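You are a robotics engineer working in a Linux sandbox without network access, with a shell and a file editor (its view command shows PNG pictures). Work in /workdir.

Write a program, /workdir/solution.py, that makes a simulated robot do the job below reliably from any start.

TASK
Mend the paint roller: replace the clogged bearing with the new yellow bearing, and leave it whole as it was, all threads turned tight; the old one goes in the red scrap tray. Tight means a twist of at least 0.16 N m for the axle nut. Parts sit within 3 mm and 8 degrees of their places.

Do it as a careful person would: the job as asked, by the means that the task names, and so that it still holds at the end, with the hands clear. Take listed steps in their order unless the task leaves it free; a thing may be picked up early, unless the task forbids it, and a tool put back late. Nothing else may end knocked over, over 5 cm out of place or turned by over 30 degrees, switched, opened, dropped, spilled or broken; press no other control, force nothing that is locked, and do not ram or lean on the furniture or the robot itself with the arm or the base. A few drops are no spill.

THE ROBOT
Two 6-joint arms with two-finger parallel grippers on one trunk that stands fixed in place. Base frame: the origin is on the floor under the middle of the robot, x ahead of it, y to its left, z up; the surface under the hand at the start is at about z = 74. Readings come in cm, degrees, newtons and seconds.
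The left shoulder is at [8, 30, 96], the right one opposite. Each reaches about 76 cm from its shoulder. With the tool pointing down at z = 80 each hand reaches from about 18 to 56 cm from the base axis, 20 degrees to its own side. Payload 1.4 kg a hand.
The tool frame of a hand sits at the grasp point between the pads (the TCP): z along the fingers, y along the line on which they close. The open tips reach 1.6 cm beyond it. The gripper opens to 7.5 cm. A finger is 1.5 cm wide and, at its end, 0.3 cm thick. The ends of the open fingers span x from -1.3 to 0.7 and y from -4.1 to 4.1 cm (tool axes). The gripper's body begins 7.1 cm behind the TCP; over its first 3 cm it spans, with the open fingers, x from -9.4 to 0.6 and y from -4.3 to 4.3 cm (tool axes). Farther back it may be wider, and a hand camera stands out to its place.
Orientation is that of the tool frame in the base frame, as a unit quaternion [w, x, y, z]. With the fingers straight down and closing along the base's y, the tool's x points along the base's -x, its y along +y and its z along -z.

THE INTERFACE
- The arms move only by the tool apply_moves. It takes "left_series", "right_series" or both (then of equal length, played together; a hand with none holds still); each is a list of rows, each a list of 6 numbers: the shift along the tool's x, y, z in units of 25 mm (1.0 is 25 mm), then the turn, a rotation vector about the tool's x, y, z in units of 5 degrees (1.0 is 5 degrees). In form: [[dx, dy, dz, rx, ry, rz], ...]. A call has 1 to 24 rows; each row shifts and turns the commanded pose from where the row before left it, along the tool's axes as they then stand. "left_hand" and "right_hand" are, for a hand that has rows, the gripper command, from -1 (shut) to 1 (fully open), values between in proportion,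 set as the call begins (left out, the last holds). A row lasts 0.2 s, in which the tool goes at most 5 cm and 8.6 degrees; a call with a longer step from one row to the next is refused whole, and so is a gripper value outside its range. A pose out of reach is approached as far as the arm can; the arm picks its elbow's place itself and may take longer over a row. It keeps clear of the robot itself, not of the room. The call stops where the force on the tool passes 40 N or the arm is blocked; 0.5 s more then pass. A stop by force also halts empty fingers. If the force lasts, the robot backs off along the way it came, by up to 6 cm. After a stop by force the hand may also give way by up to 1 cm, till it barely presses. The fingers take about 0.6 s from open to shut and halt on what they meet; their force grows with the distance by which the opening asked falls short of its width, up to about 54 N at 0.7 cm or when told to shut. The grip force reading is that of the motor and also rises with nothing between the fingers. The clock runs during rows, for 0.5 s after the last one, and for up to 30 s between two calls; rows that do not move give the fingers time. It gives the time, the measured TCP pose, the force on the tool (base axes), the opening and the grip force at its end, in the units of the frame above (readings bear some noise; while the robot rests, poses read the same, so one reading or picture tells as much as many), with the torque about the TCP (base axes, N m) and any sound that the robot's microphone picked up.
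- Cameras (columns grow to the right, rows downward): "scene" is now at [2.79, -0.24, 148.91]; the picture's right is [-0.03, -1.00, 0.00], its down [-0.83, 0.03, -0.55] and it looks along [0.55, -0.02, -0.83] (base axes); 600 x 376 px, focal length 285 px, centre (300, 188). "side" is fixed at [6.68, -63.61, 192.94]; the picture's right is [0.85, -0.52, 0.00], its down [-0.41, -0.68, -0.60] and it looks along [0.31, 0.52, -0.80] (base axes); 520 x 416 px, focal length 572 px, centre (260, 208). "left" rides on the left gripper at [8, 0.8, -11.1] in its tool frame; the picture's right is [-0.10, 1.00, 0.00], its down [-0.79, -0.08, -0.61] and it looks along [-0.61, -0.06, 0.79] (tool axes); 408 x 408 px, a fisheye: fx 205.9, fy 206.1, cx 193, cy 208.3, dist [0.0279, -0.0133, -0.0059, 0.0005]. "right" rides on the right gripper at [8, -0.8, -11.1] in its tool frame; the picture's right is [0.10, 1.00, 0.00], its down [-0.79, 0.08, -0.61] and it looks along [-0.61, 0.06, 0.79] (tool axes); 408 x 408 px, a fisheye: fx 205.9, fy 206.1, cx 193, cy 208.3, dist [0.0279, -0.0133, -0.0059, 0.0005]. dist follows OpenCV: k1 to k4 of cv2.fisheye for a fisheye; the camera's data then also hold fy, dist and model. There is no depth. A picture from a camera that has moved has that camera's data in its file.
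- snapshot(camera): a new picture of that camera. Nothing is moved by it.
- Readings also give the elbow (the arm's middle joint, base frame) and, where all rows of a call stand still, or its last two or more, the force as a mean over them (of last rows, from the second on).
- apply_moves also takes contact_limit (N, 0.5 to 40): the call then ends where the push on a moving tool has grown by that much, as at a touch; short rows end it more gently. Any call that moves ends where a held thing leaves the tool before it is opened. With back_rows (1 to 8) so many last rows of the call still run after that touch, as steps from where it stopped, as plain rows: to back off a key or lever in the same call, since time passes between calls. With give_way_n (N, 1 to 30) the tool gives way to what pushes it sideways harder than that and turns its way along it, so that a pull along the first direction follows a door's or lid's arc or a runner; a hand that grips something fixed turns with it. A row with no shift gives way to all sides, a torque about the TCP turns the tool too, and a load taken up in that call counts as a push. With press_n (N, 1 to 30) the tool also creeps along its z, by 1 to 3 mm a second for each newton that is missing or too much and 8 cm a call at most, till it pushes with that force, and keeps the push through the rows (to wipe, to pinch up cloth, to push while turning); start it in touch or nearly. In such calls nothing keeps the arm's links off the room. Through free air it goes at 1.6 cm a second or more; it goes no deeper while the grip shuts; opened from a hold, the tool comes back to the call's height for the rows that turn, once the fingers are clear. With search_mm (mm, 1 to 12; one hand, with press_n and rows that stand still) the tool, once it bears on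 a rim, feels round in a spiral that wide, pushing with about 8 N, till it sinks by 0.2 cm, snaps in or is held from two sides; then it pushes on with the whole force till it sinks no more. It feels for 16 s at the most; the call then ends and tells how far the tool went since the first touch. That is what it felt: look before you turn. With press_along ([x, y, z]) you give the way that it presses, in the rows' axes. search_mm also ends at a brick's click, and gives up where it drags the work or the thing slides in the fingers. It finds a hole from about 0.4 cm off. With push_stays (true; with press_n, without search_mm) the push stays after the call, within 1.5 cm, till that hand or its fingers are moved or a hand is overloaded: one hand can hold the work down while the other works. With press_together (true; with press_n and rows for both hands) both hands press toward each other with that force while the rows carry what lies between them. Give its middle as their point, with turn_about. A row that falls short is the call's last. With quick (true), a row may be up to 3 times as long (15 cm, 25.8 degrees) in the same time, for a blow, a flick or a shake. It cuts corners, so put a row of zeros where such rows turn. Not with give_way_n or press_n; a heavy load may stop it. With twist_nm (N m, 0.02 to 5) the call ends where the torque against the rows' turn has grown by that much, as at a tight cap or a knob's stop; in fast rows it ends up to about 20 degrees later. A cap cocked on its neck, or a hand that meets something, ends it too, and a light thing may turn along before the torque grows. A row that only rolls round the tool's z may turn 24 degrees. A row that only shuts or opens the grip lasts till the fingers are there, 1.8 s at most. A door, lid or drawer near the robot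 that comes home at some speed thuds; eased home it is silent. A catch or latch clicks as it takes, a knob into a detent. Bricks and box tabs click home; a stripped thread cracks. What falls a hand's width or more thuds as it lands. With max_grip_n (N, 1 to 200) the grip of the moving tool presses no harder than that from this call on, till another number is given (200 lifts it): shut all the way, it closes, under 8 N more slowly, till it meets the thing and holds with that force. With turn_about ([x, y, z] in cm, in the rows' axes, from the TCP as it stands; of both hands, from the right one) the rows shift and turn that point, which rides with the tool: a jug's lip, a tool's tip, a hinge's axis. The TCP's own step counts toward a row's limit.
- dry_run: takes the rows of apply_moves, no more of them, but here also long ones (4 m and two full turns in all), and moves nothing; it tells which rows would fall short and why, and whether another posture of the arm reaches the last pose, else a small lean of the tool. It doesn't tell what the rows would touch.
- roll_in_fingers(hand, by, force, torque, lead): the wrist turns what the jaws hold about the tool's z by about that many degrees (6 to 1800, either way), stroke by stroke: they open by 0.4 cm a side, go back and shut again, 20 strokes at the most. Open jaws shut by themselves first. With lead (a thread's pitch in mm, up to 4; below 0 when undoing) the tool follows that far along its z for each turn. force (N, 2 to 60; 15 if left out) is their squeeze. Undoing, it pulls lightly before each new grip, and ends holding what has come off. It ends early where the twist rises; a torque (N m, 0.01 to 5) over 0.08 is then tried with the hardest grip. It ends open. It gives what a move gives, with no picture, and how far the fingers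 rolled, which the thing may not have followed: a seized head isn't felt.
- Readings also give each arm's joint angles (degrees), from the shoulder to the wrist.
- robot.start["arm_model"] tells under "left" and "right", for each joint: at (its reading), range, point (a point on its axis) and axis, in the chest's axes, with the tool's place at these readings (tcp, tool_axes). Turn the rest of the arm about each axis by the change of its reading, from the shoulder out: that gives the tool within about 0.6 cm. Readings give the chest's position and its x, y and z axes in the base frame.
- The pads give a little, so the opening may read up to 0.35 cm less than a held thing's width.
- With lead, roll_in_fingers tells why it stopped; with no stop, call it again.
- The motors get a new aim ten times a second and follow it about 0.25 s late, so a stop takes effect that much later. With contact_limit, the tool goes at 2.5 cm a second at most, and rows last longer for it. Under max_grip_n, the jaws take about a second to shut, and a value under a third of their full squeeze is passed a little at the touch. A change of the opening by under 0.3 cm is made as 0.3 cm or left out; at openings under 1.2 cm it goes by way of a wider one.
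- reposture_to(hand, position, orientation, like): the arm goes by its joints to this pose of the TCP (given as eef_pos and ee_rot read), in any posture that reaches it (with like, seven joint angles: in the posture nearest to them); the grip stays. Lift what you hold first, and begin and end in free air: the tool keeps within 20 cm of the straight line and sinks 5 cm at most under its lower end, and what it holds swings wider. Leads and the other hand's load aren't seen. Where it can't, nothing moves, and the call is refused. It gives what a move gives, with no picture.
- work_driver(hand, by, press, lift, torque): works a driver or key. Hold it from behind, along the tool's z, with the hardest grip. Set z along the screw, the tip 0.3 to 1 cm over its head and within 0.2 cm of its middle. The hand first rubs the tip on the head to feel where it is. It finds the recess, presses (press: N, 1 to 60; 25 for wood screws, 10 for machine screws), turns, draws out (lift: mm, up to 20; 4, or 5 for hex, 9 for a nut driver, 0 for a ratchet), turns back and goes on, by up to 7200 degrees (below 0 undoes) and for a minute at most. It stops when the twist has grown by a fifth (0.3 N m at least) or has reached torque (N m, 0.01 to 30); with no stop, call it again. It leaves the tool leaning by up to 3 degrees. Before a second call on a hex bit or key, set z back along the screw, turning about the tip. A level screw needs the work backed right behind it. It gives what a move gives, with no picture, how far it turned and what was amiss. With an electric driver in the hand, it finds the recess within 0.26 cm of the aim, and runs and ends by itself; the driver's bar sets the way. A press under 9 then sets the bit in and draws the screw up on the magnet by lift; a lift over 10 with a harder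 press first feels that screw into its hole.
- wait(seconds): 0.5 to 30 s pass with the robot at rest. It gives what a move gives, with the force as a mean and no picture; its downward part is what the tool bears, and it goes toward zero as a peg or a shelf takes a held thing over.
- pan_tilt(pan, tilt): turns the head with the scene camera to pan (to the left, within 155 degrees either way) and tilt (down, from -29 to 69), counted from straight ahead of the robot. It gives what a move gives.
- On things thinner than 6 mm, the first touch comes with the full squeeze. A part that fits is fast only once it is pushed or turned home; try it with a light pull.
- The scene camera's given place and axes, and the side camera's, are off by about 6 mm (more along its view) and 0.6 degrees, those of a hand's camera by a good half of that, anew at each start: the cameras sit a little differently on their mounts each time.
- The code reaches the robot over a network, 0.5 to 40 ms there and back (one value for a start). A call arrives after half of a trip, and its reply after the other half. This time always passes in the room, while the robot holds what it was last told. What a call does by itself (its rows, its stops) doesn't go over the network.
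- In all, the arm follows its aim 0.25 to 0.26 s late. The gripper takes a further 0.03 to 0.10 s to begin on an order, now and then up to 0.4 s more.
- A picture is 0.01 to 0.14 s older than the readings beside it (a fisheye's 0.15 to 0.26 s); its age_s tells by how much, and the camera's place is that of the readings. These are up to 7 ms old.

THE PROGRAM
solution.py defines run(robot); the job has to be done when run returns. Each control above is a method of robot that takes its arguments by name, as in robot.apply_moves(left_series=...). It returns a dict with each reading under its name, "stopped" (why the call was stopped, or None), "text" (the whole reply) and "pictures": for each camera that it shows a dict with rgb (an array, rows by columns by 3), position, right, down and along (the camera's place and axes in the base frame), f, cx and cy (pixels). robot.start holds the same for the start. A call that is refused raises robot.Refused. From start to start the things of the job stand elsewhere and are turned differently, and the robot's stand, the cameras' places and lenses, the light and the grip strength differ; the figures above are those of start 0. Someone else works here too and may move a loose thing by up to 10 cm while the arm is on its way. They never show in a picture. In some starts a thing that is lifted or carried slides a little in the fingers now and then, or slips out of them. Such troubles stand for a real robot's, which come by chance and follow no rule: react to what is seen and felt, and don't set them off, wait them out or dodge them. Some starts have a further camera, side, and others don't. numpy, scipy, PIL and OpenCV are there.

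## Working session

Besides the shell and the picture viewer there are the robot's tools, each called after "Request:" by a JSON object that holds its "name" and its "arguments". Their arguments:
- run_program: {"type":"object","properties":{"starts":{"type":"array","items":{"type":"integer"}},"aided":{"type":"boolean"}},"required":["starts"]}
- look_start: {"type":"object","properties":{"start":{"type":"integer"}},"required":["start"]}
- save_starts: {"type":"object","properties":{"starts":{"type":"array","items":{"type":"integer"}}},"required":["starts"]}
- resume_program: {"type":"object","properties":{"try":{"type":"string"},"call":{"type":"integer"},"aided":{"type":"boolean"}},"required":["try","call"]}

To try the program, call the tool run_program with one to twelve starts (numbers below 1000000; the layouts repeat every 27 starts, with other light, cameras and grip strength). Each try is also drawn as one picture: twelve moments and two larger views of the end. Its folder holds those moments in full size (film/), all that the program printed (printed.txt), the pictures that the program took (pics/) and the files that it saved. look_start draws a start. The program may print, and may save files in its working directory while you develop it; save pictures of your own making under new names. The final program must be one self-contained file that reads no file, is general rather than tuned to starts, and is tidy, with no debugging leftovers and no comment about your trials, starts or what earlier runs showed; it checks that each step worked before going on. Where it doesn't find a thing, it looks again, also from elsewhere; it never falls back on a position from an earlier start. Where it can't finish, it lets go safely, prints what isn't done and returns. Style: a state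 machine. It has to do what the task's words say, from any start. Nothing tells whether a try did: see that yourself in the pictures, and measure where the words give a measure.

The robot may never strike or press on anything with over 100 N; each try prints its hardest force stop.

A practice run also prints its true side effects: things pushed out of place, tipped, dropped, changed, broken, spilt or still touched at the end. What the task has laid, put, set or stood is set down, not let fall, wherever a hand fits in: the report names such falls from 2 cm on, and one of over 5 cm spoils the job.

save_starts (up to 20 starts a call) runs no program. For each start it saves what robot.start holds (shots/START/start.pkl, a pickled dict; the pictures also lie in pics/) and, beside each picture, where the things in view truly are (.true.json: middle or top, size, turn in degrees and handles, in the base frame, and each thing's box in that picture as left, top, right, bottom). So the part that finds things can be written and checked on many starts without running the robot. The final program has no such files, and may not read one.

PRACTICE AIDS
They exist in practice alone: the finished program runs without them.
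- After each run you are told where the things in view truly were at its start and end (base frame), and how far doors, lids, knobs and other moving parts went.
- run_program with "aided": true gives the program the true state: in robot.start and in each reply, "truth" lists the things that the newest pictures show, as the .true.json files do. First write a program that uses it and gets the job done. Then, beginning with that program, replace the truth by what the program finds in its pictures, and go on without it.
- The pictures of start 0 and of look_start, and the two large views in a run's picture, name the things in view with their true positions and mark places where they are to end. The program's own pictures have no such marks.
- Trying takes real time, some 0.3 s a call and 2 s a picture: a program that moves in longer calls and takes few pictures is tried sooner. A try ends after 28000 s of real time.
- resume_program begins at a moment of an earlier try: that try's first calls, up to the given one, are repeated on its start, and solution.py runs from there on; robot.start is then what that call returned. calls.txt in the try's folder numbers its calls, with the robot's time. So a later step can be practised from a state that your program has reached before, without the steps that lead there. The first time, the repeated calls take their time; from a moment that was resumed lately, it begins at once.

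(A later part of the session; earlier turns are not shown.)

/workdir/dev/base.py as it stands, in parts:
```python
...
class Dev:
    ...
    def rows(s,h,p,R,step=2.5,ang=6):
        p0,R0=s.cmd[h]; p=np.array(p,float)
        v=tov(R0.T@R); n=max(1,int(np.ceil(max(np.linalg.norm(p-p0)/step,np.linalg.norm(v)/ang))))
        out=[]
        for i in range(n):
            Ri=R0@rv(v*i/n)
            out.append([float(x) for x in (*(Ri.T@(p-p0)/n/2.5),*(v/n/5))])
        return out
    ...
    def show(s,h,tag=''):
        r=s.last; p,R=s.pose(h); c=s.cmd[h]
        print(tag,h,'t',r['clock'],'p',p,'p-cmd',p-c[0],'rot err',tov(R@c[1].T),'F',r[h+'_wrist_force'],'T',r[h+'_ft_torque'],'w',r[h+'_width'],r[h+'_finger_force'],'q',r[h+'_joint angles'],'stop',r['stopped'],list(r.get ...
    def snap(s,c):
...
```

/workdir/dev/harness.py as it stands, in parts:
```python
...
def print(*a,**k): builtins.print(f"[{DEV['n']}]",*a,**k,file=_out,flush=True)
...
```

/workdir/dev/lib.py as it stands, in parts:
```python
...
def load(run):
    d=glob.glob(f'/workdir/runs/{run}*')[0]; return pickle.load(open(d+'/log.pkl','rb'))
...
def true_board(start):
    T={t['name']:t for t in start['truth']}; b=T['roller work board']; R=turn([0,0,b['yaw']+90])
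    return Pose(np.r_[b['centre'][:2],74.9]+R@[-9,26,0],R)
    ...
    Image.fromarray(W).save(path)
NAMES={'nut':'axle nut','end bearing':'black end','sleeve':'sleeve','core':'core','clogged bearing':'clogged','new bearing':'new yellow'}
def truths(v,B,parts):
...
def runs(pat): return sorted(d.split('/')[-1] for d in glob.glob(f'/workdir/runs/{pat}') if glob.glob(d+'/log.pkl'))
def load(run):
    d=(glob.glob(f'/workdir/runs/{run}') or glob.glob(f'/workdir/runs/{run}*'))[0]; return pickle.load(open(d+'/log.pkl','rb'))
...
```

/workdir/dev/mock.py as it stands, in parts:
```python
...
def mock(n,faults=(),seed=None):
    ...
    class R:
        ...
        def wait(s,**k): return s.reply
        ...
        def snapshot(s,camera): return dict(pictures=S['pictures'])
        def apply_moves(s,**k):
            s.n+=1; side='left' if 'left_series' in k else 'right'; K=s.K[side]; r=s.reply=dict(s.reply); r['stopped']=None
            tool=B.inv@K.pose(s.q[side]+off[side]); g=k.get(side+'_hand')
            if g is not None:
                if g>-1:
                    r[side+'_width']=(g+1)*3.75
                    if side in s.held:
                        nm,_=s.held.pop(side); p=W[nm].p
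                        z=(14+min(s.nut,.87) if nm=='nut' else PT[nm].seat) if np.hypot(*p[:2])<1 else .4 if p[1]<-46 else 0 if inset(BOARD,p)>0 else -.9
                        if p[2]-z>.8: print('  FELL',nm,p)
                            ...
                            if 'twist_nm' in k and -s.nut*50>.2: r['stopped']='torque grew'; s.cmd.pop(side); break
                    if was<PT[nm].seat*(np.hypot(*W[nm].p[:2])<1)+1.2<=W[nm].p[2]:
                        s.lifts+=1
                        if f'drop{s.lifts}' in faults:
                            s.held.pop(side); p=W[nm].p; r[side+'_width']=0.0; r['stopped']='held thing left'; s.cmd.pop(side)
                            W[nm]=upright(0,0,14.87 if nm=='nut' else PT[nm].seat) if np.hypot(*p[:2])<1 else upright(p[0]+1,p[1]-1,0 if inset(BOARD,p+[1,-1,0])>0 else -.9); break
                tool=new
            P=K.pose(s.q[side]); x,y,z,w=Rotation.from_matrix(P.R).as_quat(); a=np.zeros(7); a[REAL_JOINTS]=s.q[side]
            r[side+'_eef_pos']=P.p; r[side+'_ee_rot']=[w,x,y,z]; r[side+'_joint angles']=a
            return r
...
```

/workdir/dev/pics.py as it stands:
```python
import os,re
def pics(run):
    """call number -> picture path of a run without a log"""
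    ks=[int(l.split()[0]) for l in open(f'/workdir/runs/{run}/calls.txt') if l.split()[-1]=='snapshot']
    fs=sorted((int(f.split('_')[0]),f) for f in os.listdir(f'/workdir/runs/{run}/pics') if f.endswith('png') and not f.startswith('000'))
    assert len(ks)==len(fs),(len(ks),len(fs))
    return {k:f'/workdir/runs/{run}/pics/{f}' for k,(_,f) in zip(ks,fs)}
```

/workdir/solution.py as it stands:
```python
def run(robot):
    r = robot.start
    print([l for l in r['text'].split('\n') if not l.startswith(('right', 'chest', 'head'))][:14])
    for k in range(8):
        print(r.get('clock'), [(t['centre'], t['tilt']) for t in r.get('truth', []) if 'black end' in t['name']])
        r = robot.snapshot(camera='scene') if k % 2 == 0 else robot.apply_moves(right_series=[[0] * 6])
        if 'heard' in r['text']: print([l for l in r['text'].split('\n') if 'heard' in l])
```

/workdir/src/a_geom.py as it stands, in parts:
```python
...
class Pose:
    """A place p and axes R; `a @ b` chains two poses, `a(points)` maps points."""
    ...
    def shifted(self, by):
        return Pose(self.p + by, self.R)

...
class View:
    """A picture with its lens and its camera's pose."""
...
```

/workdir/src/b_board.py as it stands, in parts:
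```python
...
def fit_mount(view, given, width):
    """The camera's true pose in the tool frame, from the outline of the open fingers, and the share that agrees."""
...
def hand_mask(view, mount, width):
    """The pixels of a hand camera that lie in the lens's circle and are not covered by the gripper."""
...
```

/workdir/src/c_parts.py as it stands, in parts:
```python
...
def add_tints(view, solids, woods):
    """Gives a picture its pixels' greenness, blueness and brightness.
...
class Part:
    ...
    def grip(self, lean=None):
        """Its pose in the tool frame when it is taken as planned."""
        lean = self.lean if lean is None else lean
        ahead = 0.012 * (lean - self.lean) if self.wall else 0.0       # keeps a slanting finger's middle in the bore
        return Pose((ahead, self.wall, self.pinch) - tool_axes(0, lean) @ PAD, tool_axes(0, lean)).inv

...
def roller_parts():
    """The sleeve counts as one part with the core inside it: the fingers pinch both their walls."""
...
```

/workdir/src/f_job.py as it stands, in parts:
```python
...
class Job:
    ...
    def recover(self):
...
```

```bash
cd /workdir && cat > /tmp/t15.py <<'E'
exec(open('/workdir/dev/lib.py').read()); exec(open('/workdir/dev/pics.py').read())
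given=Pose((8,.8,-11.1),Rotation.from_matrix(np.array([[-.1,1,0],[-.79,-.08,-.61],[-.61,-.06,.79]]).T).as_matrix())
def view(path):
    d=json.load(open(path[:-3]+'json')); d['rgb']=np.array(Image.open(path).convert('RGB')); return View(d)
eb=roller_parts()[3]; ims=[]; lab=[]
for run in ['047_start%d'%s for s in (419,420,412,413,414,415,416,421,423,424)]+['045_start%d'%s for s in range(400,412)]:
    P=pics(run); ks=[k for k in P if 'left' in P[k]]
    mount,share=fit_mount(view(P[ks[1]]),given,7.5); out=[]
    for k in ks:
        if not 160<k<260: continue
        v=view(P[k]); v.pose=mount; v.free=hand_mask(v,mount,4.26); add_tints(v,[],[WOOD]*9)
        pose,ag,col=eb.fit(v,eb.grip().shifted((0,0,.2)),(.15,.04,.15,.5,1.5),[],1.07)
        if ag>.7 and col>.6 and abs(pose.p[1])<.15:
            c=pose((0,0,1.1)); out.append(f'{k}: x{c[0]:.2f} depth {1.6-c[2]:.2f} a{ag:.2f}')
            last=(k,v)
    print(run,round(share,2),' | '.join(out[:4]))
E
python3 /tmp/t15.py 2>&1 | cut -c1-170
```

```text
047_start419 1.0 204: x0.53 depth -0.23 a0.91 | 209: x0.08 depth 0.24 a0.85 | 212: x0.10 depth 0.27 a0.96
047_start420 0.99 193: x0.42 depth -0.19 a0.81 | 200: x0.02 depth 0.31 a0.85 | 203: x0.05 depth 0.33 a0.92
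047_start412 0.96 235: x0.09 depth 0.19 a0.81 | 238: x0.11 depth 0.23 a0.93 | 242: x0.11 depth 0.22 a0.93 | 246: x0.14 depth 0.26 a0.98
047_start413 0.94 193: x0.36 depth -0.16 a0.81 | 203: x0.08 depth 0.27 a0.85 | 206: x0.12 depth 0.35 a0.96 | 210: x0.09 depth 0.30 a0.98
047_start414 0.94 182: x0.29 depth -0.10 a0.82 | 190: x-0.07 depth 0.35 a0.87 | 193: x0.01 depth 0.46 a0.96 | 197: x-0.01 depth 0.42 a1.00
047_start415 1.0 197: x0.29 depth -0.04 a0.73 | 204: x-0.02 depth 0.28 a0.88 | 207: x0.06 depth 0.41 a0.92 | 211: x0.04 depth 0.37 a1.00
047_start416 0.96 209: x0.52 depth -0.25 a0.86 | 214: x0.06 depth 0.21 a0.83 | 217: x0.08 depth 0.22 a0.96 | 221: x0.17 depth 0.14 a1.00
047_start421 1.0 244: x0.39 depth 0.01 a0.73 | 251: x0.10 depth 0.23 a0.80 | 254: x0.18 depth 0.37 a1.00 | 258: x0.18 depth 0.36 a0.94
047_start423 0.98 220: x0.20 depth -0.03 a0.72 | 228: x-0.01 depth 0.24 a0.81 | 231: x0.07 depth 0.37 a0.92 | 235: x0.06 depth 0.36 a1.00
047_start424 1.0 184: x0.01 depth 0.03 a0.78 | 194: x-0.01 depth 0.34 a0.76 | 197: x0.05 depth 0.43 a0.94 | 201: x0.06 depth 0.44 a1.00
045_start400 1.0 196: x0.17 depth -0.09 a0.76 | 201: x0.08 depth 0.39 a0.79 | 204: x0.08 depth 0.36 a0.98 | 208: x0.11 depth 0.43 a0.98
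045_start401 0.98 200: x0.35 depth -0.20 a0.82 | 206: x0.08 depth 0.20 a0.85 | 209: x0.16 depth 0.31 a0.93 | 213: x0.15 depth 0.31 a0.94
045_start402 1.0 205: x0.22 depth -0.03 a0.83 | 211: x-0.07 depth 0.30 a0.85 | 214: x0.02 depth 0.45 a0.96 | 218: x0.03 depth 0.46 a1.00
045_start403 1.0 211: x0.30 depth -0.08 a0.82 | 216: x-0.09 depth 0.30 a0.83 | 219: x-0.02 depth 0.41 a1.00 | 223: x-0.03 depth 0.39 a0.96
045_start404 1.0 224: x0.30 depth -0.01 a0.84 | 230: x0.11 depth 0.14 a0.87 | 233: x0.17 depth 0.23 a0.93 | 237: x0.17 depth 0.23 a0.96
045_start405 0.95 200: x0.18 depth -0.08 a0.79 | 206: x-0.15 depth 0.35 a0.79 | 209: x-0.05 depth 0.50 a0.98 | 213: x-0.09 depth 0.42 a0.94
045_start406 1.0 242: x0.39 depth -0.14 a0.85 | 249: x0.13 depth 0.23 a0.85 | 252: x0.17 depth 0.26 a0.93 | 256: x0.24 depth 0.24 a0.91
045_start407 1.0 243: x0.06 depth 0.11 a0.80 | 251: x0.19 depth 0.25 a0.83 | 254: x0.24 depth 0.31 a0.91 | 258: x0.27 depth 0.37 a0.91
045_start408 1.0 250: x0.18 depth 0.01 a0.82 | 259: x0.17 depth 0.27 a0.85
045_start409 1.0 216: x-0.06 depth 0.16 a0.78 | 225: x0.10 depth 0.23 a0.85 | 228: x0.17 depth 0.35 a0.93 | 232: x0.17 depth 0.35 a1.00
045_start410 0.99 191: x0.36 depth -0.15 a0.70 | 196: x-0.05 depth 0.27 a0.83 | 199: x0.03 depth 0.37 a0.94 | 203: x0.02 depth 0.36 a1.00
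045_start411 0.95 209: x-0.14 depth 0.26 a0.81 | 212: x-0.07 depth 0.36 a0.98 | 216: x-0.12 depth 0.28 a1.00 | 220: x-0.10 depth 0.31 a0.98
```

```bash
cd /workdir && cat > /tmp/t16.py <<'E'
exec(open('/workdir/dev/lib.py').read())
import re
n=0
for run in runs('032*')+runs('035*')+runs('036*')+runs('04[348]*'):
    L=load(run); looks_=[x[2] for x in L['log'] if x[0]=='look']; txt=open(f'/workdir/runs/{run}/out.txt').read()
    calls=[x for x in L['log'] if x[0]=='call']
    try: B=true_board(L['start'])
    except KeyError: continue
    # true part place relative to the read tool pose, across single travel calls
    out=[]
    for k in range(1,len(calls)):
        c,b=calls[k],calls[k-1]
        if c[1]!='apply_moves': continue
        side='left' if 'left_series' in c[2] else 'right'
        b=[x for x in calls[max(k-3,0):k] if side+'_width' in x[3]]
        held=[v['held'] for v in looks_ if v['n']<=k][-1:] 
        if not b or not held or held[0] not in ('nut','end bearing','new bearing') or side+'_hand' in c[2]: continue
        b=b[-1][3]; r=c[3]
        if min(b[side+'_finger_force'],r[side+'_finger_force'])<8: continue
        def rel(r):
            t=[t for t in r.get('truth',[]) if NAMES[held[0]] in t['name']]
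            if not t: return None
            w,x,y,z=r[side+'_ee_rot']; return Pose(r[side+'_eef_pos'],Rotation.from_quat([x,y,z,w]).as_matrix()).inv(t[0]['centre']),t[0]['tilt'],B.inv(t[0]['centre'])
        p,q=rel(b),rel(r)
        if p is None or q is None or np.linalg.norm(p[2]-q[2])<1.5: continue
        n+=1
        if abs(q[0][2]-p[0][2])>.22 or abs(p[1]-q[1])>5 or abs(b[side+'_width']-r[side+'_width'])>.1: out.append(f"{k+1}:{held[0][:3]}{(q[0]-p[0]).round(1).tolist()} tilt{p[1]}>{q[1]} w{b[side+'_width']}>{r[side+'_width']}")
    if out: print(run[1:].replace('start',''),' '.join(out[:3]))
print(n)
E
python3 /tmp/t16.py 2>&1 | cut -c1-200 | tail -32
```

```text
36_42 321:new[-0.3, -0.2, -0.3] tilt0>3 w2.56>2.56
36_44 333:new[-0.2, -0.1, -0.2] tilt0>8 w2.55>2.55 334:new[-0.4, 0.2, -0.2] tilt8>6 w2.55>2.55 539:nut[-0.2, -0.0, -0.0] tilt0>6 w2.6>2.6
36_47 335:new[-0.0, 0.2, -0.3] tilt0>1 w2.42>2.42
36_49 333:new[-0.1, -0.2, -0.1] tilt1>9 w2.52>2.52
36_53 325:new[0.2, -0.1, -0.1] tilt0>6 w2.46>2.46
36_57 225:nut[-0.4, 0.3, 0.2] tilt0>6 w2.48>2.48 367:new[-0.6, -0.2, -0.1] tilt0>10 w2.44>2.44 368:new[0.2, -0.2, 0.5] tilt10>13 w2.44>2.44
36_67 339:new[-0.4, 0.6, 0.4] tilt2>1 w2.52>2.52
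36_93 193:end[-0.1, 0.8, -0.3] tilt0>1 w4.27>4.27 304:new[0.3, -0.4, -0.4] tilt1>10 w2.57>2.57 306:new[0.5, 0.7, 0.3] tilt9>1 w2.57>2.57
43_201 226:end[-0.1, 0.9, -0.3] tilt0>0 w4.24>4.24 340:new[0.3, 0.7, 0.2] tilt1>1 w2.44>2.44
43_203 540:nut[0.1, -0.1, -0.3] tilt4>1 w2.55>2.55
43_221 487:nut[-0.0, -0.2, -0.2] tilt5>0 w2.56>2.56
43_234 321:new[-0.4, -0.6, -0.1] tilt0>7 w2.54>2.54 322:new[-0.6, -0.1, 0.1] tilt7>1 w2.54>2.54
43_236 312:new[-0.2, 0.0, -0.3] tilt0>2 w2.53>2.53
43_245 206:nut[0.2, 0.1, -0.2] tilt2>2 w2.44>2.44 238:end[1.3, 0.6, 0.3] tilt0>4 w4.25>4.25 239:end[-0.6, 0.2, -0.3] tilt4>1 w4.25>4.25
43_249 324:new[-0.3, -0.7, 0.3] tilt3>3 w2.59>2.59
43_278 318:new[0.0, -0.2, -0.1] tilt0>8 w2.57>2.57 319:new[-0.0, 0.1, -0.2] tilt8>2 w2.57>2.57
43_280 306:new[-0.4, -0.2, -0.3] tilt0>3 w2.42>2.42
43_292 328:new[-0.1, -0.1, -0.2] tilt0>8 w2.59>2.59 330:new[0.2, -0.2, -0.0] tilt6>0 w2.59>2.59
43_53 331:new[0.3, -0.0, -0.1] tilt0>6 w2.43>2.43 505:end[-0.0, -0.2, -0.3] tilt0>5 w4.32>4.32 506:end[0.3, 0.1, 0.3] tilt5>1 w4.32>4.32
44_245 344:new[-0.1, -1.2, 0.2] tilt0>5 w2.41>2.41 345:new[-0.8, -1.0, 0.5] tilt5>1 w2.41>2.41
44_300 219:nut[0.2, -0.0, -0.3] tilt1>0 w2.41>2.41
44_304 334:new[-0.3, 0.0, -0.2] tilt0>10 w2.58>2.58 336:new[-0.3, -0.2, -0.0] tilt13>1 w2.58>2.58
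44_305 354:new[-0.0, -0.3, -0.1] tilt0>7 w2.46>2.46 355:new[-0.1, 0.1, -0.1] tilt7>1 w2.46>2.46
44_308 351:new[-0.2, 0.2, -0.1] tilt0>7 w2.58>2.58 353:new[-0.1, -0.0, 0.3] tilt11>1 w2.58>2.58
44_310 364:new[-0.5, 0.7, 0.3] tilt1>1 w2.52>2.52 668:nut[0.1, -0.3, 0.2] tilt1>1 w2.63>2.63
44_313 322:new[-0.4, 0.3, -0.4] tilt5>1 w2.51>2.51
44_318 378:new[0.3, 0.6, -0.6] tilt6>18 w2.45>2.45 379:new[-0.3, -0.2, -0.6] tilt18>4 w2.45>2.45
44_320 356:new[-0.2, 0.1, -0.1] tilt0>8 w2.41>2.41 357:new[0.2, -0.0, -0.3] tilt8>16 w2.41>2.41 358:new[0.1, 0.2, -0.4] tilt16>4 w2.41>2.41
44_322 326:new[-0.1, -0.3, -0.1] tilt0>11 w2.4>2.4 328:new[0.0, 0.4, -0.1] tilt15>1 w2.4>2.4
44_53 343:new[-0.3, 0.3, 0.2] tilt2>14 w2.56>2.56 344:new[0.3, 0.2, -0.2] tilt14>6 w2.56>2.56 378:new[-0.0, 0.2, -0.2] tilt1>5 w2.43>2.43
48_409 335:new[-0.6, 0.0, 0.4] tilt0>4 w2.45>2.42
987
```

```bash
cd /workdir && cat > /tmp/slip.py <<'E'
import numpy as np
from scipy.spatial.transform import Rotation
def run(robot):
    r = robot.start
    def tell(tag, r):
        print(tag, r.get('clock'), r.get('left_eef_pos'), r.get('left_width'), r.get('left_finger_force'), [(t['centre'], t['tilt']) for t in r.get('truth', []) if 'black end' in t['name']],
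              [l[:40] for l in r['text'].split('\n') if 'heard' in l or 'stopped' in l])
    robot.snapshot(camera='scene')
    r = robot.wait(seconds=0.5); tell('start', r)
    if GRIP:
        r = robot.apply_moves(left_series=[[0] * 6] * 5, left_hand=-1, max_grip_n=GRIP); tell('grip', r)
    for k, (shift, roll) in enumerate([((0, 0, 0.5), 0)] + [((-0.2, 0.85, 0), -4)] * 4 + [((0, 0, -1.2), 0)] * 3):
        w, x, y, z = r['left_ee_rot']; R = Rotation.from_quat([x, y, z, w]).as_matrix(); rows = []
        for _ in range(4):
            rot = R.T @ [0, 0, roll]
            rows.append([*map(float, R.T @ shift / 2.5), *map(float, rot / 5)]); R = R @ Rotation.from_rotvec(np.radians(rot)).as_matrix()
        r = robot.apply_moves(left_series=rows); tell(k, r)
        if r['stopped']: break
    tell('end', robot.wait(seconds=2))
E
(echo "GRIP=0"; cat /tmp/slip.py) > solution.py
```

```text
(no output)
```

Request:
{"name": "resume_program", "arguments": {"try": "047_start420", "call": 203, "aided": true}}

```text
start 420: the program ran to its end; ended at 393 s after 6 calls; force stops 0; side effects: roller end on the floor; picture: runs/051_start420/film.png
truly, at the start (base frame, cm): new yellow bearing middle [39.8, 6.5, 75.7], turned -14.0 degrees; short roller sleeve middle [43.0, 23.0, 83.3], turned -90.0 degrees; black end bearing middle [43.0, 23.0, 88.3], turned -90.0 degrees; axle nut middle [43.0, 23.0, 89.7], turned -90.0 degrees; clogged bearing middle [43.0, 23.0, 78.7], turned -90.0 degrees; roller scrap top [51.0, -28.5, 75.3], turned -90.0 degrees; red scrap tray middle [51.0, -28.5, 76.0], turned -90.0 degrees; clamped roller frame middle [50.7, 23.0, 82.6], turned -90.0 degrees; roller work board middle [52.0, -3.0, 74.4], turned -90.0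 degrees; wax pot middle [74.7, 32.0, 77.1], turned -90.0 degrees; green touch-up pot middle [74.7, 24.0, 77.5], turned -90.0 degrees
truly, at the end (base frame, cm): 
start 386.2 [43.06, 23.06, 93.75] 4.26 16.3 [([43.1, 22.9, 91.9], 0)] []
0 387.6 [43.03, 23.02, 95.7] 4.26 16.6 [([43.1, 22.9, 93.9], 0)] []
1 388.9 [42.79, 26.29, 96.31] 4.26 17.0 [([42.9, 26.0, 94.6], 1)] []
2 390.9 [41.8, 29.79, 96.31] 3.1 0.1 [([20.5, 26.6, 2.7], 90)] ['heard: thud, thud', 'stopped in row 4 (left hand): the held t']
end 393.5 [41.81, 29.77, 96.3] 0.0 34.2 [] []
```

```bash
cd /workdir && (echo "GRIP=5"; cat /tmp/slip.py) > solution.py
```

```text
(no output)
```

Request:
{"name": "resume_program", "arguments": {"try": "047_start420", "call": 203, "aided": true}}

```text
start 420: the program ran to its end; ended at 401 s after 12 calls; force stops 0; side effects: roller end is still touched; picture: runs/052_start420/film.png
truly, at the start (base frame, cm): new yellow bearing middle [39.8, 6.5, 75.7], turned -14.0 degrees; short roller sleeve middle [43.0, 23.0, 83.3], turned -90.0 degrees; black end bearing middle [43.0, 23.0, 88.3], turned -90.0 degrees; axle nut middle [43.0, 23.0, 89.7], turned -90.0 degrees; clogged bearing middle [43.0, 23.0, 78.7], turned -90.0 degrees; roller scrap top [51.0, -28.5, 75.3], turned -90.0 degrees; red scrap tray middle [51.0, -28.5, 76.0], turned -90.0 degrees; clamped roller frame middle [50.7, 23.0, 82.6], turned -90.0 degrees; roller work board middle [52.0, -3.0, 74.4], turned -90.0 degrees; wax pot middle [74.7, 32.0, 77.1], turned -90.0 degrees; green touch-up pot middle [74.7, 24.0, 77.5], turned -90.0 degrees
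truly, at the end (base frame, cm): new yellow bearing middle [39.8, 6.5, 75.7], turned -14.0 degrees; orange roller core middle [43.0, 23.0, 83.4], turned -90.0 degrees; short roller sleeve middle [43.0, 23.0, 83.3], turned -90.0 degrees; black end bearing middle [40.0, 36.6, 81.1], turned -155.0 degrees; axle nut middle [46.1, 9.9, 75.6], turned -151.0 degrees; roller scrap top [51.0, -28.5, 75.3], turned -90.0 degrees; clamped roller frame middle [50.8, 23.0, 82.6], turned -90.0 degrees; red scrap tray middle [51.0, -28.5, 76.0], turned -90.0 degrees; wax pot middle [74.7, 32.0, 77.1], turned -90.0 degrees; green touch-up pot middle [74.7, 24.0, 77.5], turned -90.0 degrees; roller work board middle [52.0, -3.0, 74.4], turned -90.0 degrees
start 386.2 [43.07, 23.05, 93.74] 4.26 16.4 [([43.1, 22.9, 91.9], 0)] []
grip 387.8 [43.05, 23.02, 93.76] 4.29 7.5 [([43.1, 22.9, 92.0], 0)] []
0 389.1 [43.08, 23.03, 95.83] 4.29 8.3 [([43.2, 22.9, 94.0], 0)] []
1 390.4 [42.54, 26.38, 96.31] 4.29 8.4 [([42.6, 26.2, 94.6], 1)] []
2 391.7 [42.07, 29.8, 96.32] 4.29 7.8 [([42.1, 29.6, 94.6], 1)] []
3 393.1 [41.19, 33.21, 96.3] 4.29 7.6 [([41.2, 33.1, 94.6], 1)] []
4 394.4 [40.36, 36.69, 96.21] 4.29 8.2 [([40.4, 36.6, 94.5], 2)] []
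5 395.7 [39.95, 36.6, 91.98] 4.29 8.0 [([39.9, 36.5, 90.3], 1)] []
6 397.1 [40.07, 36.71, 87.6] 4.29 8.3 [([40.1, 36.6, 85.9], 2)] []
7 398.4 [40.1, 36.64, 82.78] 4.29 7.9 [([40.1, 36.6, 81.1], 2)] []
end 400.9 [40.03, 36.61, 82.73] 4.29 7.3 [([40.0, 36.6, 81.1], 2)] []
```

```bash
cd /workdir && (echo "GRIP=20"; cat /tmp/slip.py) > solution.py
```

```text
(no output)
```

Request:
{"name": "resume_program", "arguments": {"try": "047_start420", "call": 203, "aided": true}}

```text
start 420: the program ran to its end; ended at 401 s after 12 calls; force stops 0; side effects: roller end is still touched; picture: runs/053_start420/film.png
truly, at the start (base frame, cm): new yellow bearing middle [39.8, 6.5, 75.7], turned -14.0 degrees; short roller sleeve middle [43.0, 23.0, 83.3], turned -90.0 degrees; black end bearing middle [43.0, 23.0, 88.3], turned -90.0 degrees; axle nut middle [43.0, 23.0, 89.7], turned -90.0 degrees; clogged bearing middle [43.0, 23.0, 78.7], turned -90.0 degrees; roller scrap top [51.0, -28.5, 75.3], turned -90.0 degrees; red scrap tray middle [51.0, -28.5, 76.0], turned -90.0 degrees; clamped roller frame middle [50.7, 23.0, 82.6], turned -90.0 degrees; roller work board middle [52.0, -3.0, 74.4], turned -90.0 degrees; wax pot middle [74.7, 32.0, 77.1], turned -90.0 degrees; green touch-up pot middle [74.7, 24.0, 77.5], turned -90.0 degrees
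truly, at the end (base frame, cm): new yellow bearing middle [39.8, 6.5, 75.7], turned -14.0 degrees; orange roller core middle [43.0, 23.0, 83.4], turned -90.0 degrees; short roller sleeve middle [43.0, 23.0, 83.3], turned -90.0 degrees; black end bearing middle [40.1, 36.5, 81.1], turned -155.0 degrees; axle nut middle [46.1, 9.9, 75.6], turned -151.0 degrees; roller scrap top [51.0, -28.5, 75.3], turned -90.0 degrees; clamped roller frame middle [50.8, 23.0, 82.6], turned -90.0 degrees; red scrap tray middle [51.0, -28.5, 76.0], turned -90.0 degrees; wax pot middle [74.7, 32.0, 77.1], turned -90.0 degrees; green touch-up pot middle [74.7, 24.0, 77.5], turned -90.0 degrees; roller work board middle [52.0, -3.0, 74.4], turned -90.0 degrees
start 386.2 [43.07, 23.05, 93.74] 4.26 16.4 [([43.1, 22.9, 91.9], 0)] []
grip 387.7 [43.07, 23.04, 93.76] 4.26 17.2 [([43.2, 22.9, 92.0], 0)] []
0 389.1 [43.08, 23.02, 95.76] 4.26 17.1 [([43.2, 22.9, 94.0], 0)] []
1 390.4 [42.49, 26.34, 96.35] 4.26 17.2 [([42.5, 26.1, 94.6], 1)] []
2 391.7 [42.08, 29.81, 96.31] 4.26 16.6 [([42.1, 29.6, 94.6], 1)] []
3 393.1 [41.15, 33.22, 96.41] 4.26 16.4 [([41.2, 33.1, 94.7], 1)] []
4 394.4 [40.41, 36.62, 96.21] 4.26 17.0 [([40.4, 36.5, 94.5], 1)] []
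5 395.7 [39.91, 36.55, 92.01] 4.26 16.8 [([39.9, 36.5, 90.3], 1)] []
6 397.1 [40.05, 36.6, 87.6] 4.26 17.7 [([40.1, 36.5, 85.9], 2)] []
7 398.4 [40.11, 36.53, 82.75] 4.26 16.7 [([40.1, 36.5, 81.1], 2)] []
end 400.9 [40.09, 36.57, 82.74] 4.26 16.8 [([40.1, 36.5, 81.1], 2)] []
```

```bash
cd /workdir
(echo "GRIP=0"; sed 's/r = robot.apply_moves(left_series=rows); tell/r = robot.apply_moves(left_series=rows, max_grip_n=5); tell/' /tmp/slip.py) > solution.py; grep -c "max_grip_n=5" solution.py
```

```text
1
```

Request:
{"name": "resume_program", "arguments": {"try": "047_start420", "call": 203, "aided": true}}

```text
start 420: the program ran to its end; ended at 399 s after 11 calls; force stops 0; side effects: roller end is still touched; picture: runs/054_start420/film.png
truly, at the start (base frame, cm): new yellow bearing middle [39.8, 6.5, 75.7], turned -14.0 degrees; short roller sleeve middle [43.0, 23.0, 83.3], turned -90.0 degrees; black end bearing middle [43.0, 23.0, 88.3], turned -90.0 degrees; axle nut middle [43.0, 23.0, 89.7], turned -90.0 degrees; clogged bearing middle [43.0, 23.0, 78.7], turned -90.0 degrees; roller scrap top [51.0, -28.5, 75.3], turned -90.0 degrees; red scrap tray middle [51.0, -28.5, 76.0], turned -90.0 degrees; clamped roller frame middle [50.7, 23.0, 82.6], turned -90.0 degrees; roller work board middle [52.0, -3.0, 74.4], turned -90.0 degrees; wax pot middle [74.7, 32.0, 77.1], turned -90.0 degrees; green touch-up pot middle [74.7, 24.0, 77.5], turned -90.0 degrees
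truly, at the end (base frame, cm): new yellow bearing middle [39.8, 6.5, 75.7], turned -14.0 degrees; orange roller core middle [43.0, 23.0, 83.4], turned -90.0 degrees; short roller sleeve middle [43.0, 23.0, 83.3], turned -90.0 degrees; black end bearing middle [40.0, 36.5, 81.2], turned -154.0 degrees; axle nut middle [46.1, 9.9, 75.6], turned -151.0 degrees; roller scrap top [51.0, -28.5, 75.3], turned -90.0 degrees; clamped roller frame middle [50.8, 23.0, 82.6], turned -90.0 degrees; red scrap tray middle [51.0, -28.5, 76.0], turned -90.0 degrees; wax pot middle [74.7, 32.0, 77.1], turned -90.0 degrees; green touch-up pot middle [74.7, 24.0, 77.5], turned -90.0 degrees; roller work board middle [52.0, -3.0, 74.4], turned -90.0 degrees
start 386.2 [43.07, 23.05, 93.74] 4.26 16.4 [([43.1, 22.9, 91.9], 0)] []
0 387.6 [43.03, 23.04, 95.77] 4.29 7.5 [([43.1, 22.9, 94.0], 0)] []
1 388.9 [42.76, 26.32, 96.27] 4.29 8.3 [([42.8, 26.1, 94.5], 1)] []
2 390.2 [41.9, 29.71, 96.34] 4.29 7.8 [([42.0, 29.5, 94.6], 1)] []
3 391.5 [41.31, 33.28, 96.3] 4.29 7.9 [([41.3, 33.1, 94.6], 2)] []
4 392.9 [40.4, 36.61, 96.35] 4.29 7.8 [([40.4, 36.6, 94.6], 2)] []
5 394.2 [40.0, 36.59, 92.12] 4.29 8.2 [([40.0, 36.5, 90.4], 2)] []
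6 395.5 [39.99, 36.63, 87.64] 4.29 8.0 [([40.0, 36.5, 85.9], 2)] []
7 396.9 [39.96, 36.6, 82.86] 4.29 7.3 [([40.0, 36.5, 81.2], 2)] []
end 399.4 [39.94, 36.59, 82.85] 4.29 7.9 [([40.0, 36.5, 81.2], 2)] []
```

```bash
cd /workdir && cat > /tmp/t17.py <<'E'
exec(open('/workdir/dev/lib.py').read())
for run,ks in (('035_start50',(565,566,567,568,1026)),('043_start241',(567,568)),('044_start322',(473,474,475,476)),('048_start420',(168,169))):
    L=load(run); calls=[x for x in L['log'] if x[0]=='call']
    for k in ks:
        c=calls[k-1]; r=c[3]
        if 'clock' not in r: continue
        b=[x[3] for x in calls[:k-1] if 'clock' in x[3]][-1]
        print(run,k,c[1],len(c[2].get('left_series',[])),c[2].get('left_hand'),'dt %.1f'%(r['clock']-b['clock']),'w',r['left_width'],r['left_finger_force'],(r['stopped'] or '')[:20],[(t['centre'],t['tilt']) for t in r.get('truth',[]) if ('axle nut' if '50' in run or '420' in run else 'black end') in t['name']])
E
python3 /tmp/t17.py | cut -c1-200
cat > /tmp/drop.py <<'E'
import numpy as np
from scipy.spatial.transform import Rotation
def run(robot):
    r = robot.start
    w, x, y, z = r['left_ee_rot']; R = Rotation.from_quat([x, y, z, w]).as_matrix()
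    rows = [[*map(float, R.T @ s / 2.5), 0, 0, 0] for s in [np.array([0, 0, .5])] * 4 + [np.array(WAY) / 4] * 4]
    r = robot.apply_moves(left_series=rows); print(r['stopped'])
    robot.snapshot(camera='scene')
    for k in range(5):
        r = robot.apply_moves(left_series=[[0] * 6], left_hand=0.35) if k == 0 else robot.wait(seconds=0.5)
        print(r['clock'], [(t['centre'], t['tilt']) for t in r.get('truth', []) if 'black end' in t['name']], [l for l in r['text'].split('\n') if 'heard' in l])
E
(echo "WAY=(-1,6,0)"; cat /tmp/drop.py) > solution.py
```

```text
035_start50 566 apply_moves 24 None dt 2.8 w 0.0 41.6 stopped in row 7 (le [([47.5, 10.9, 76.1], 90)]
035_start50 568 apply_moves 3 0.24 dt 2.8 w 4.66 0.0  [([47.5, 10.9, 76.1], 90)]
035_start50 1026 apply_moves 6 None dt 1.8 w 1.46 16.4 stopped in row 4 (le [([44.4, 34.2, 75.6], 82)]
043_start241 567 apply_moves 6 None dt 2.2 w 1.6 0.0 stopped in row 3 (le [([43.7, 9.0, 75.4], 0)]
043_start241 568 reposture_to 0 None dt 0.7 w 0.0 40.1  [([43.7, 9.0, 75.4], 0)]
044_start322 473 apply_moves 2 None dt 1.0 w 4.26 17.3  [([48.0, 17.9, 91.0], 0)]
044_start322 474 apply_moves 2 None dt 0.9 w 3.97 0.1  [([48.0, 18.0, 89.4], 5)]
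044_start322 475 apply_moves 2 None dt 0.9 w 2.59 0.1 stopped in row 1 (le [([48.0, 18.0, 88.3], 0)]
044_start322 476 reposture_to 0 None dt 0.8 w 1.57 0.0  [([48.0, 18.0, 88.3], 0)]
048_start420 168 apply_moves 3 -1.0 dt 2.1 w 0.0 3.8  [([42.2, 41.3, 6.9], 172)]
048_start420 169 apply_moves 1 -1.0 dt 0.7 w 0.0 3.6  [([53.4, 47.9, 1.4], 95)]
```

Request:
{"name": "resume_program", "arguments": {"try": "047_start420", "call": 203, "aided": true}}

```text
start 420: the program ran to its end; ended at 393 s after 7 calls; force stops 0; side effects: none; picture: runs/055_start420/film.png
truly, at the start (base frame, cm): new yellow bearing middle [39.8, 6.5, 75.7], turned -14.0 degrees; short roller sleeve middle [43.0, 23.0, 83.3], turned -90.0 degrees; black end bearing middle [43.0, 23.0, 88.3], turned -90.0 degrees; axle nut middle [43.0, 23.0, 89.7], turned -90.0 degrees; clogged bearing middle [43.0, 23.0, 78.7], turned -90.0 degrees; roller scrap top [51.0, -28.5, 75.3], turned -90.0 degrees; red scrap tray middle [51.0, -28.5, 76.0], turned -90.0 degrees; clamped roller frame middle [50.7, 23.0, 82.6], turned -90.0 degrees; roller work board middle [52.0, -3.0, 74.4], turned -90.0 degrees; wax pot middle [74.7, 32.0, 77.1], turned -90.0 degrees; green touch-up pot middle [74.7, 24.0, 77.5], turned -90.0 degrees
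truly, at the end (base frame, cm): new yellow bearing middle [39.8, 6.5, 75.7], turned -14.0 degrees; orange roller core middle [43.0, 23.0, 83.4], turned -90.0 degrees; short roller sleeve middle [43.0, 23.0, 83.3], turned -90.0 degrees; black end bearing middle [42.4, 30.0, 75.0], turned 92.0 degrees; axle nut middle [46.1, 9.9, 75.6], turned -151.0 degrees; roller scrap top [51.0, -28.5, 75.3], turned -90.0 degrees; clamped roller frame middle [50.8, 23.0, 82.6], turned -90.0 degrees; red scrap tray middle [51.0, -28.5, 76.0], turned -90.0 degrees; wax pot middle [74.7, 32.0, 77.1], turned -90.0 degrees; green touch-up pot middle [74.7, 24.0, 77.5], turned -90.0 degrees; roller work board middle [52.0, -3.0, 74.4], turned -90.0 degrees
None
388.9 [([42.4, 30.0, 75.0], 168)] ['heard: thud']
389.9 [([42.4, 30.0, 75.0], 168)] []
390.9 [([42.4, 30.0, 75.0], 168)] []
391.9 [([42.4, 30.0, 75.0], 168)] []
393.0 [([42.4, 30.0, 75.0], 168)] []
```

```bash
cd /workdir
cat > /tmp/t18.py <<'E'
exec(open('/workdir/dev/lib.py').read())
import re
rows=[]
for run in runs('032*')+runs('035*')+runs('036*')+runs('04[348]*'):
    lines=open(f'/workdir/runs/{run}/out.txt').read().split('\n')
    for i,l in enumerate(lines):
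        m=re.match(r'\[(\d+)\] +fit (nut|new bearing|end bearing) \[(.*?)\] tilt ([\d.]+) moved \[(.*?)\] agree ([\d.]+).*err \[(.*?)\] tilt (\d+)',l)
        if not m or float(m[6])<.7: continue
        prev=[x for x in lines[max(i-4,0):i] if ' fit ' not in x][-1:]
        p=np.array(m[3].split(),float)
        if prev and ('travel' in prev[0] or 'after carry' in prev[0]) and (1.5<p[2]<2.9 and np.hypot(*p[:2])>5 or p[2]>15.9):
            rows.append((np.linalg.norm(np.array(m[5].split(),float)),run[1:].replace('start',''),m[1],m[2][:3],m[5],'tilt',m[4],m[8]))
rows.sort(reverse=True); print(len(rows),np.percentile([r[0] for r in rows],[50,90,99]))
for r in rows[:8]: print(*r[1:])
E
python3 /tmp/t18.py | cut -c1-150
```

```text
559 [0.02 0.05 0.17]
32_30 403 new 0.33 0.02 0.01 tilt 0.6 1
36_67 234 end -0.01  0.19  0.05 tilt 0.5 0
36_67 234 end -0.05  0.09  0.16 tilt 2.0 0
44_322 214 end -0.16  0.   -0.1  tilt 3.0 3
35_57 248 end -0.17  0.06  0.04 tilt 7.8 8
44_310 260 end -0.    0.17  0.03 tilt 0.0 0
35_44 203 end  0.03  0.   -0.17 tilt 5.7 7
44_322 214 end -0.13  0.01 -0.09 tilt 1.4 3
```

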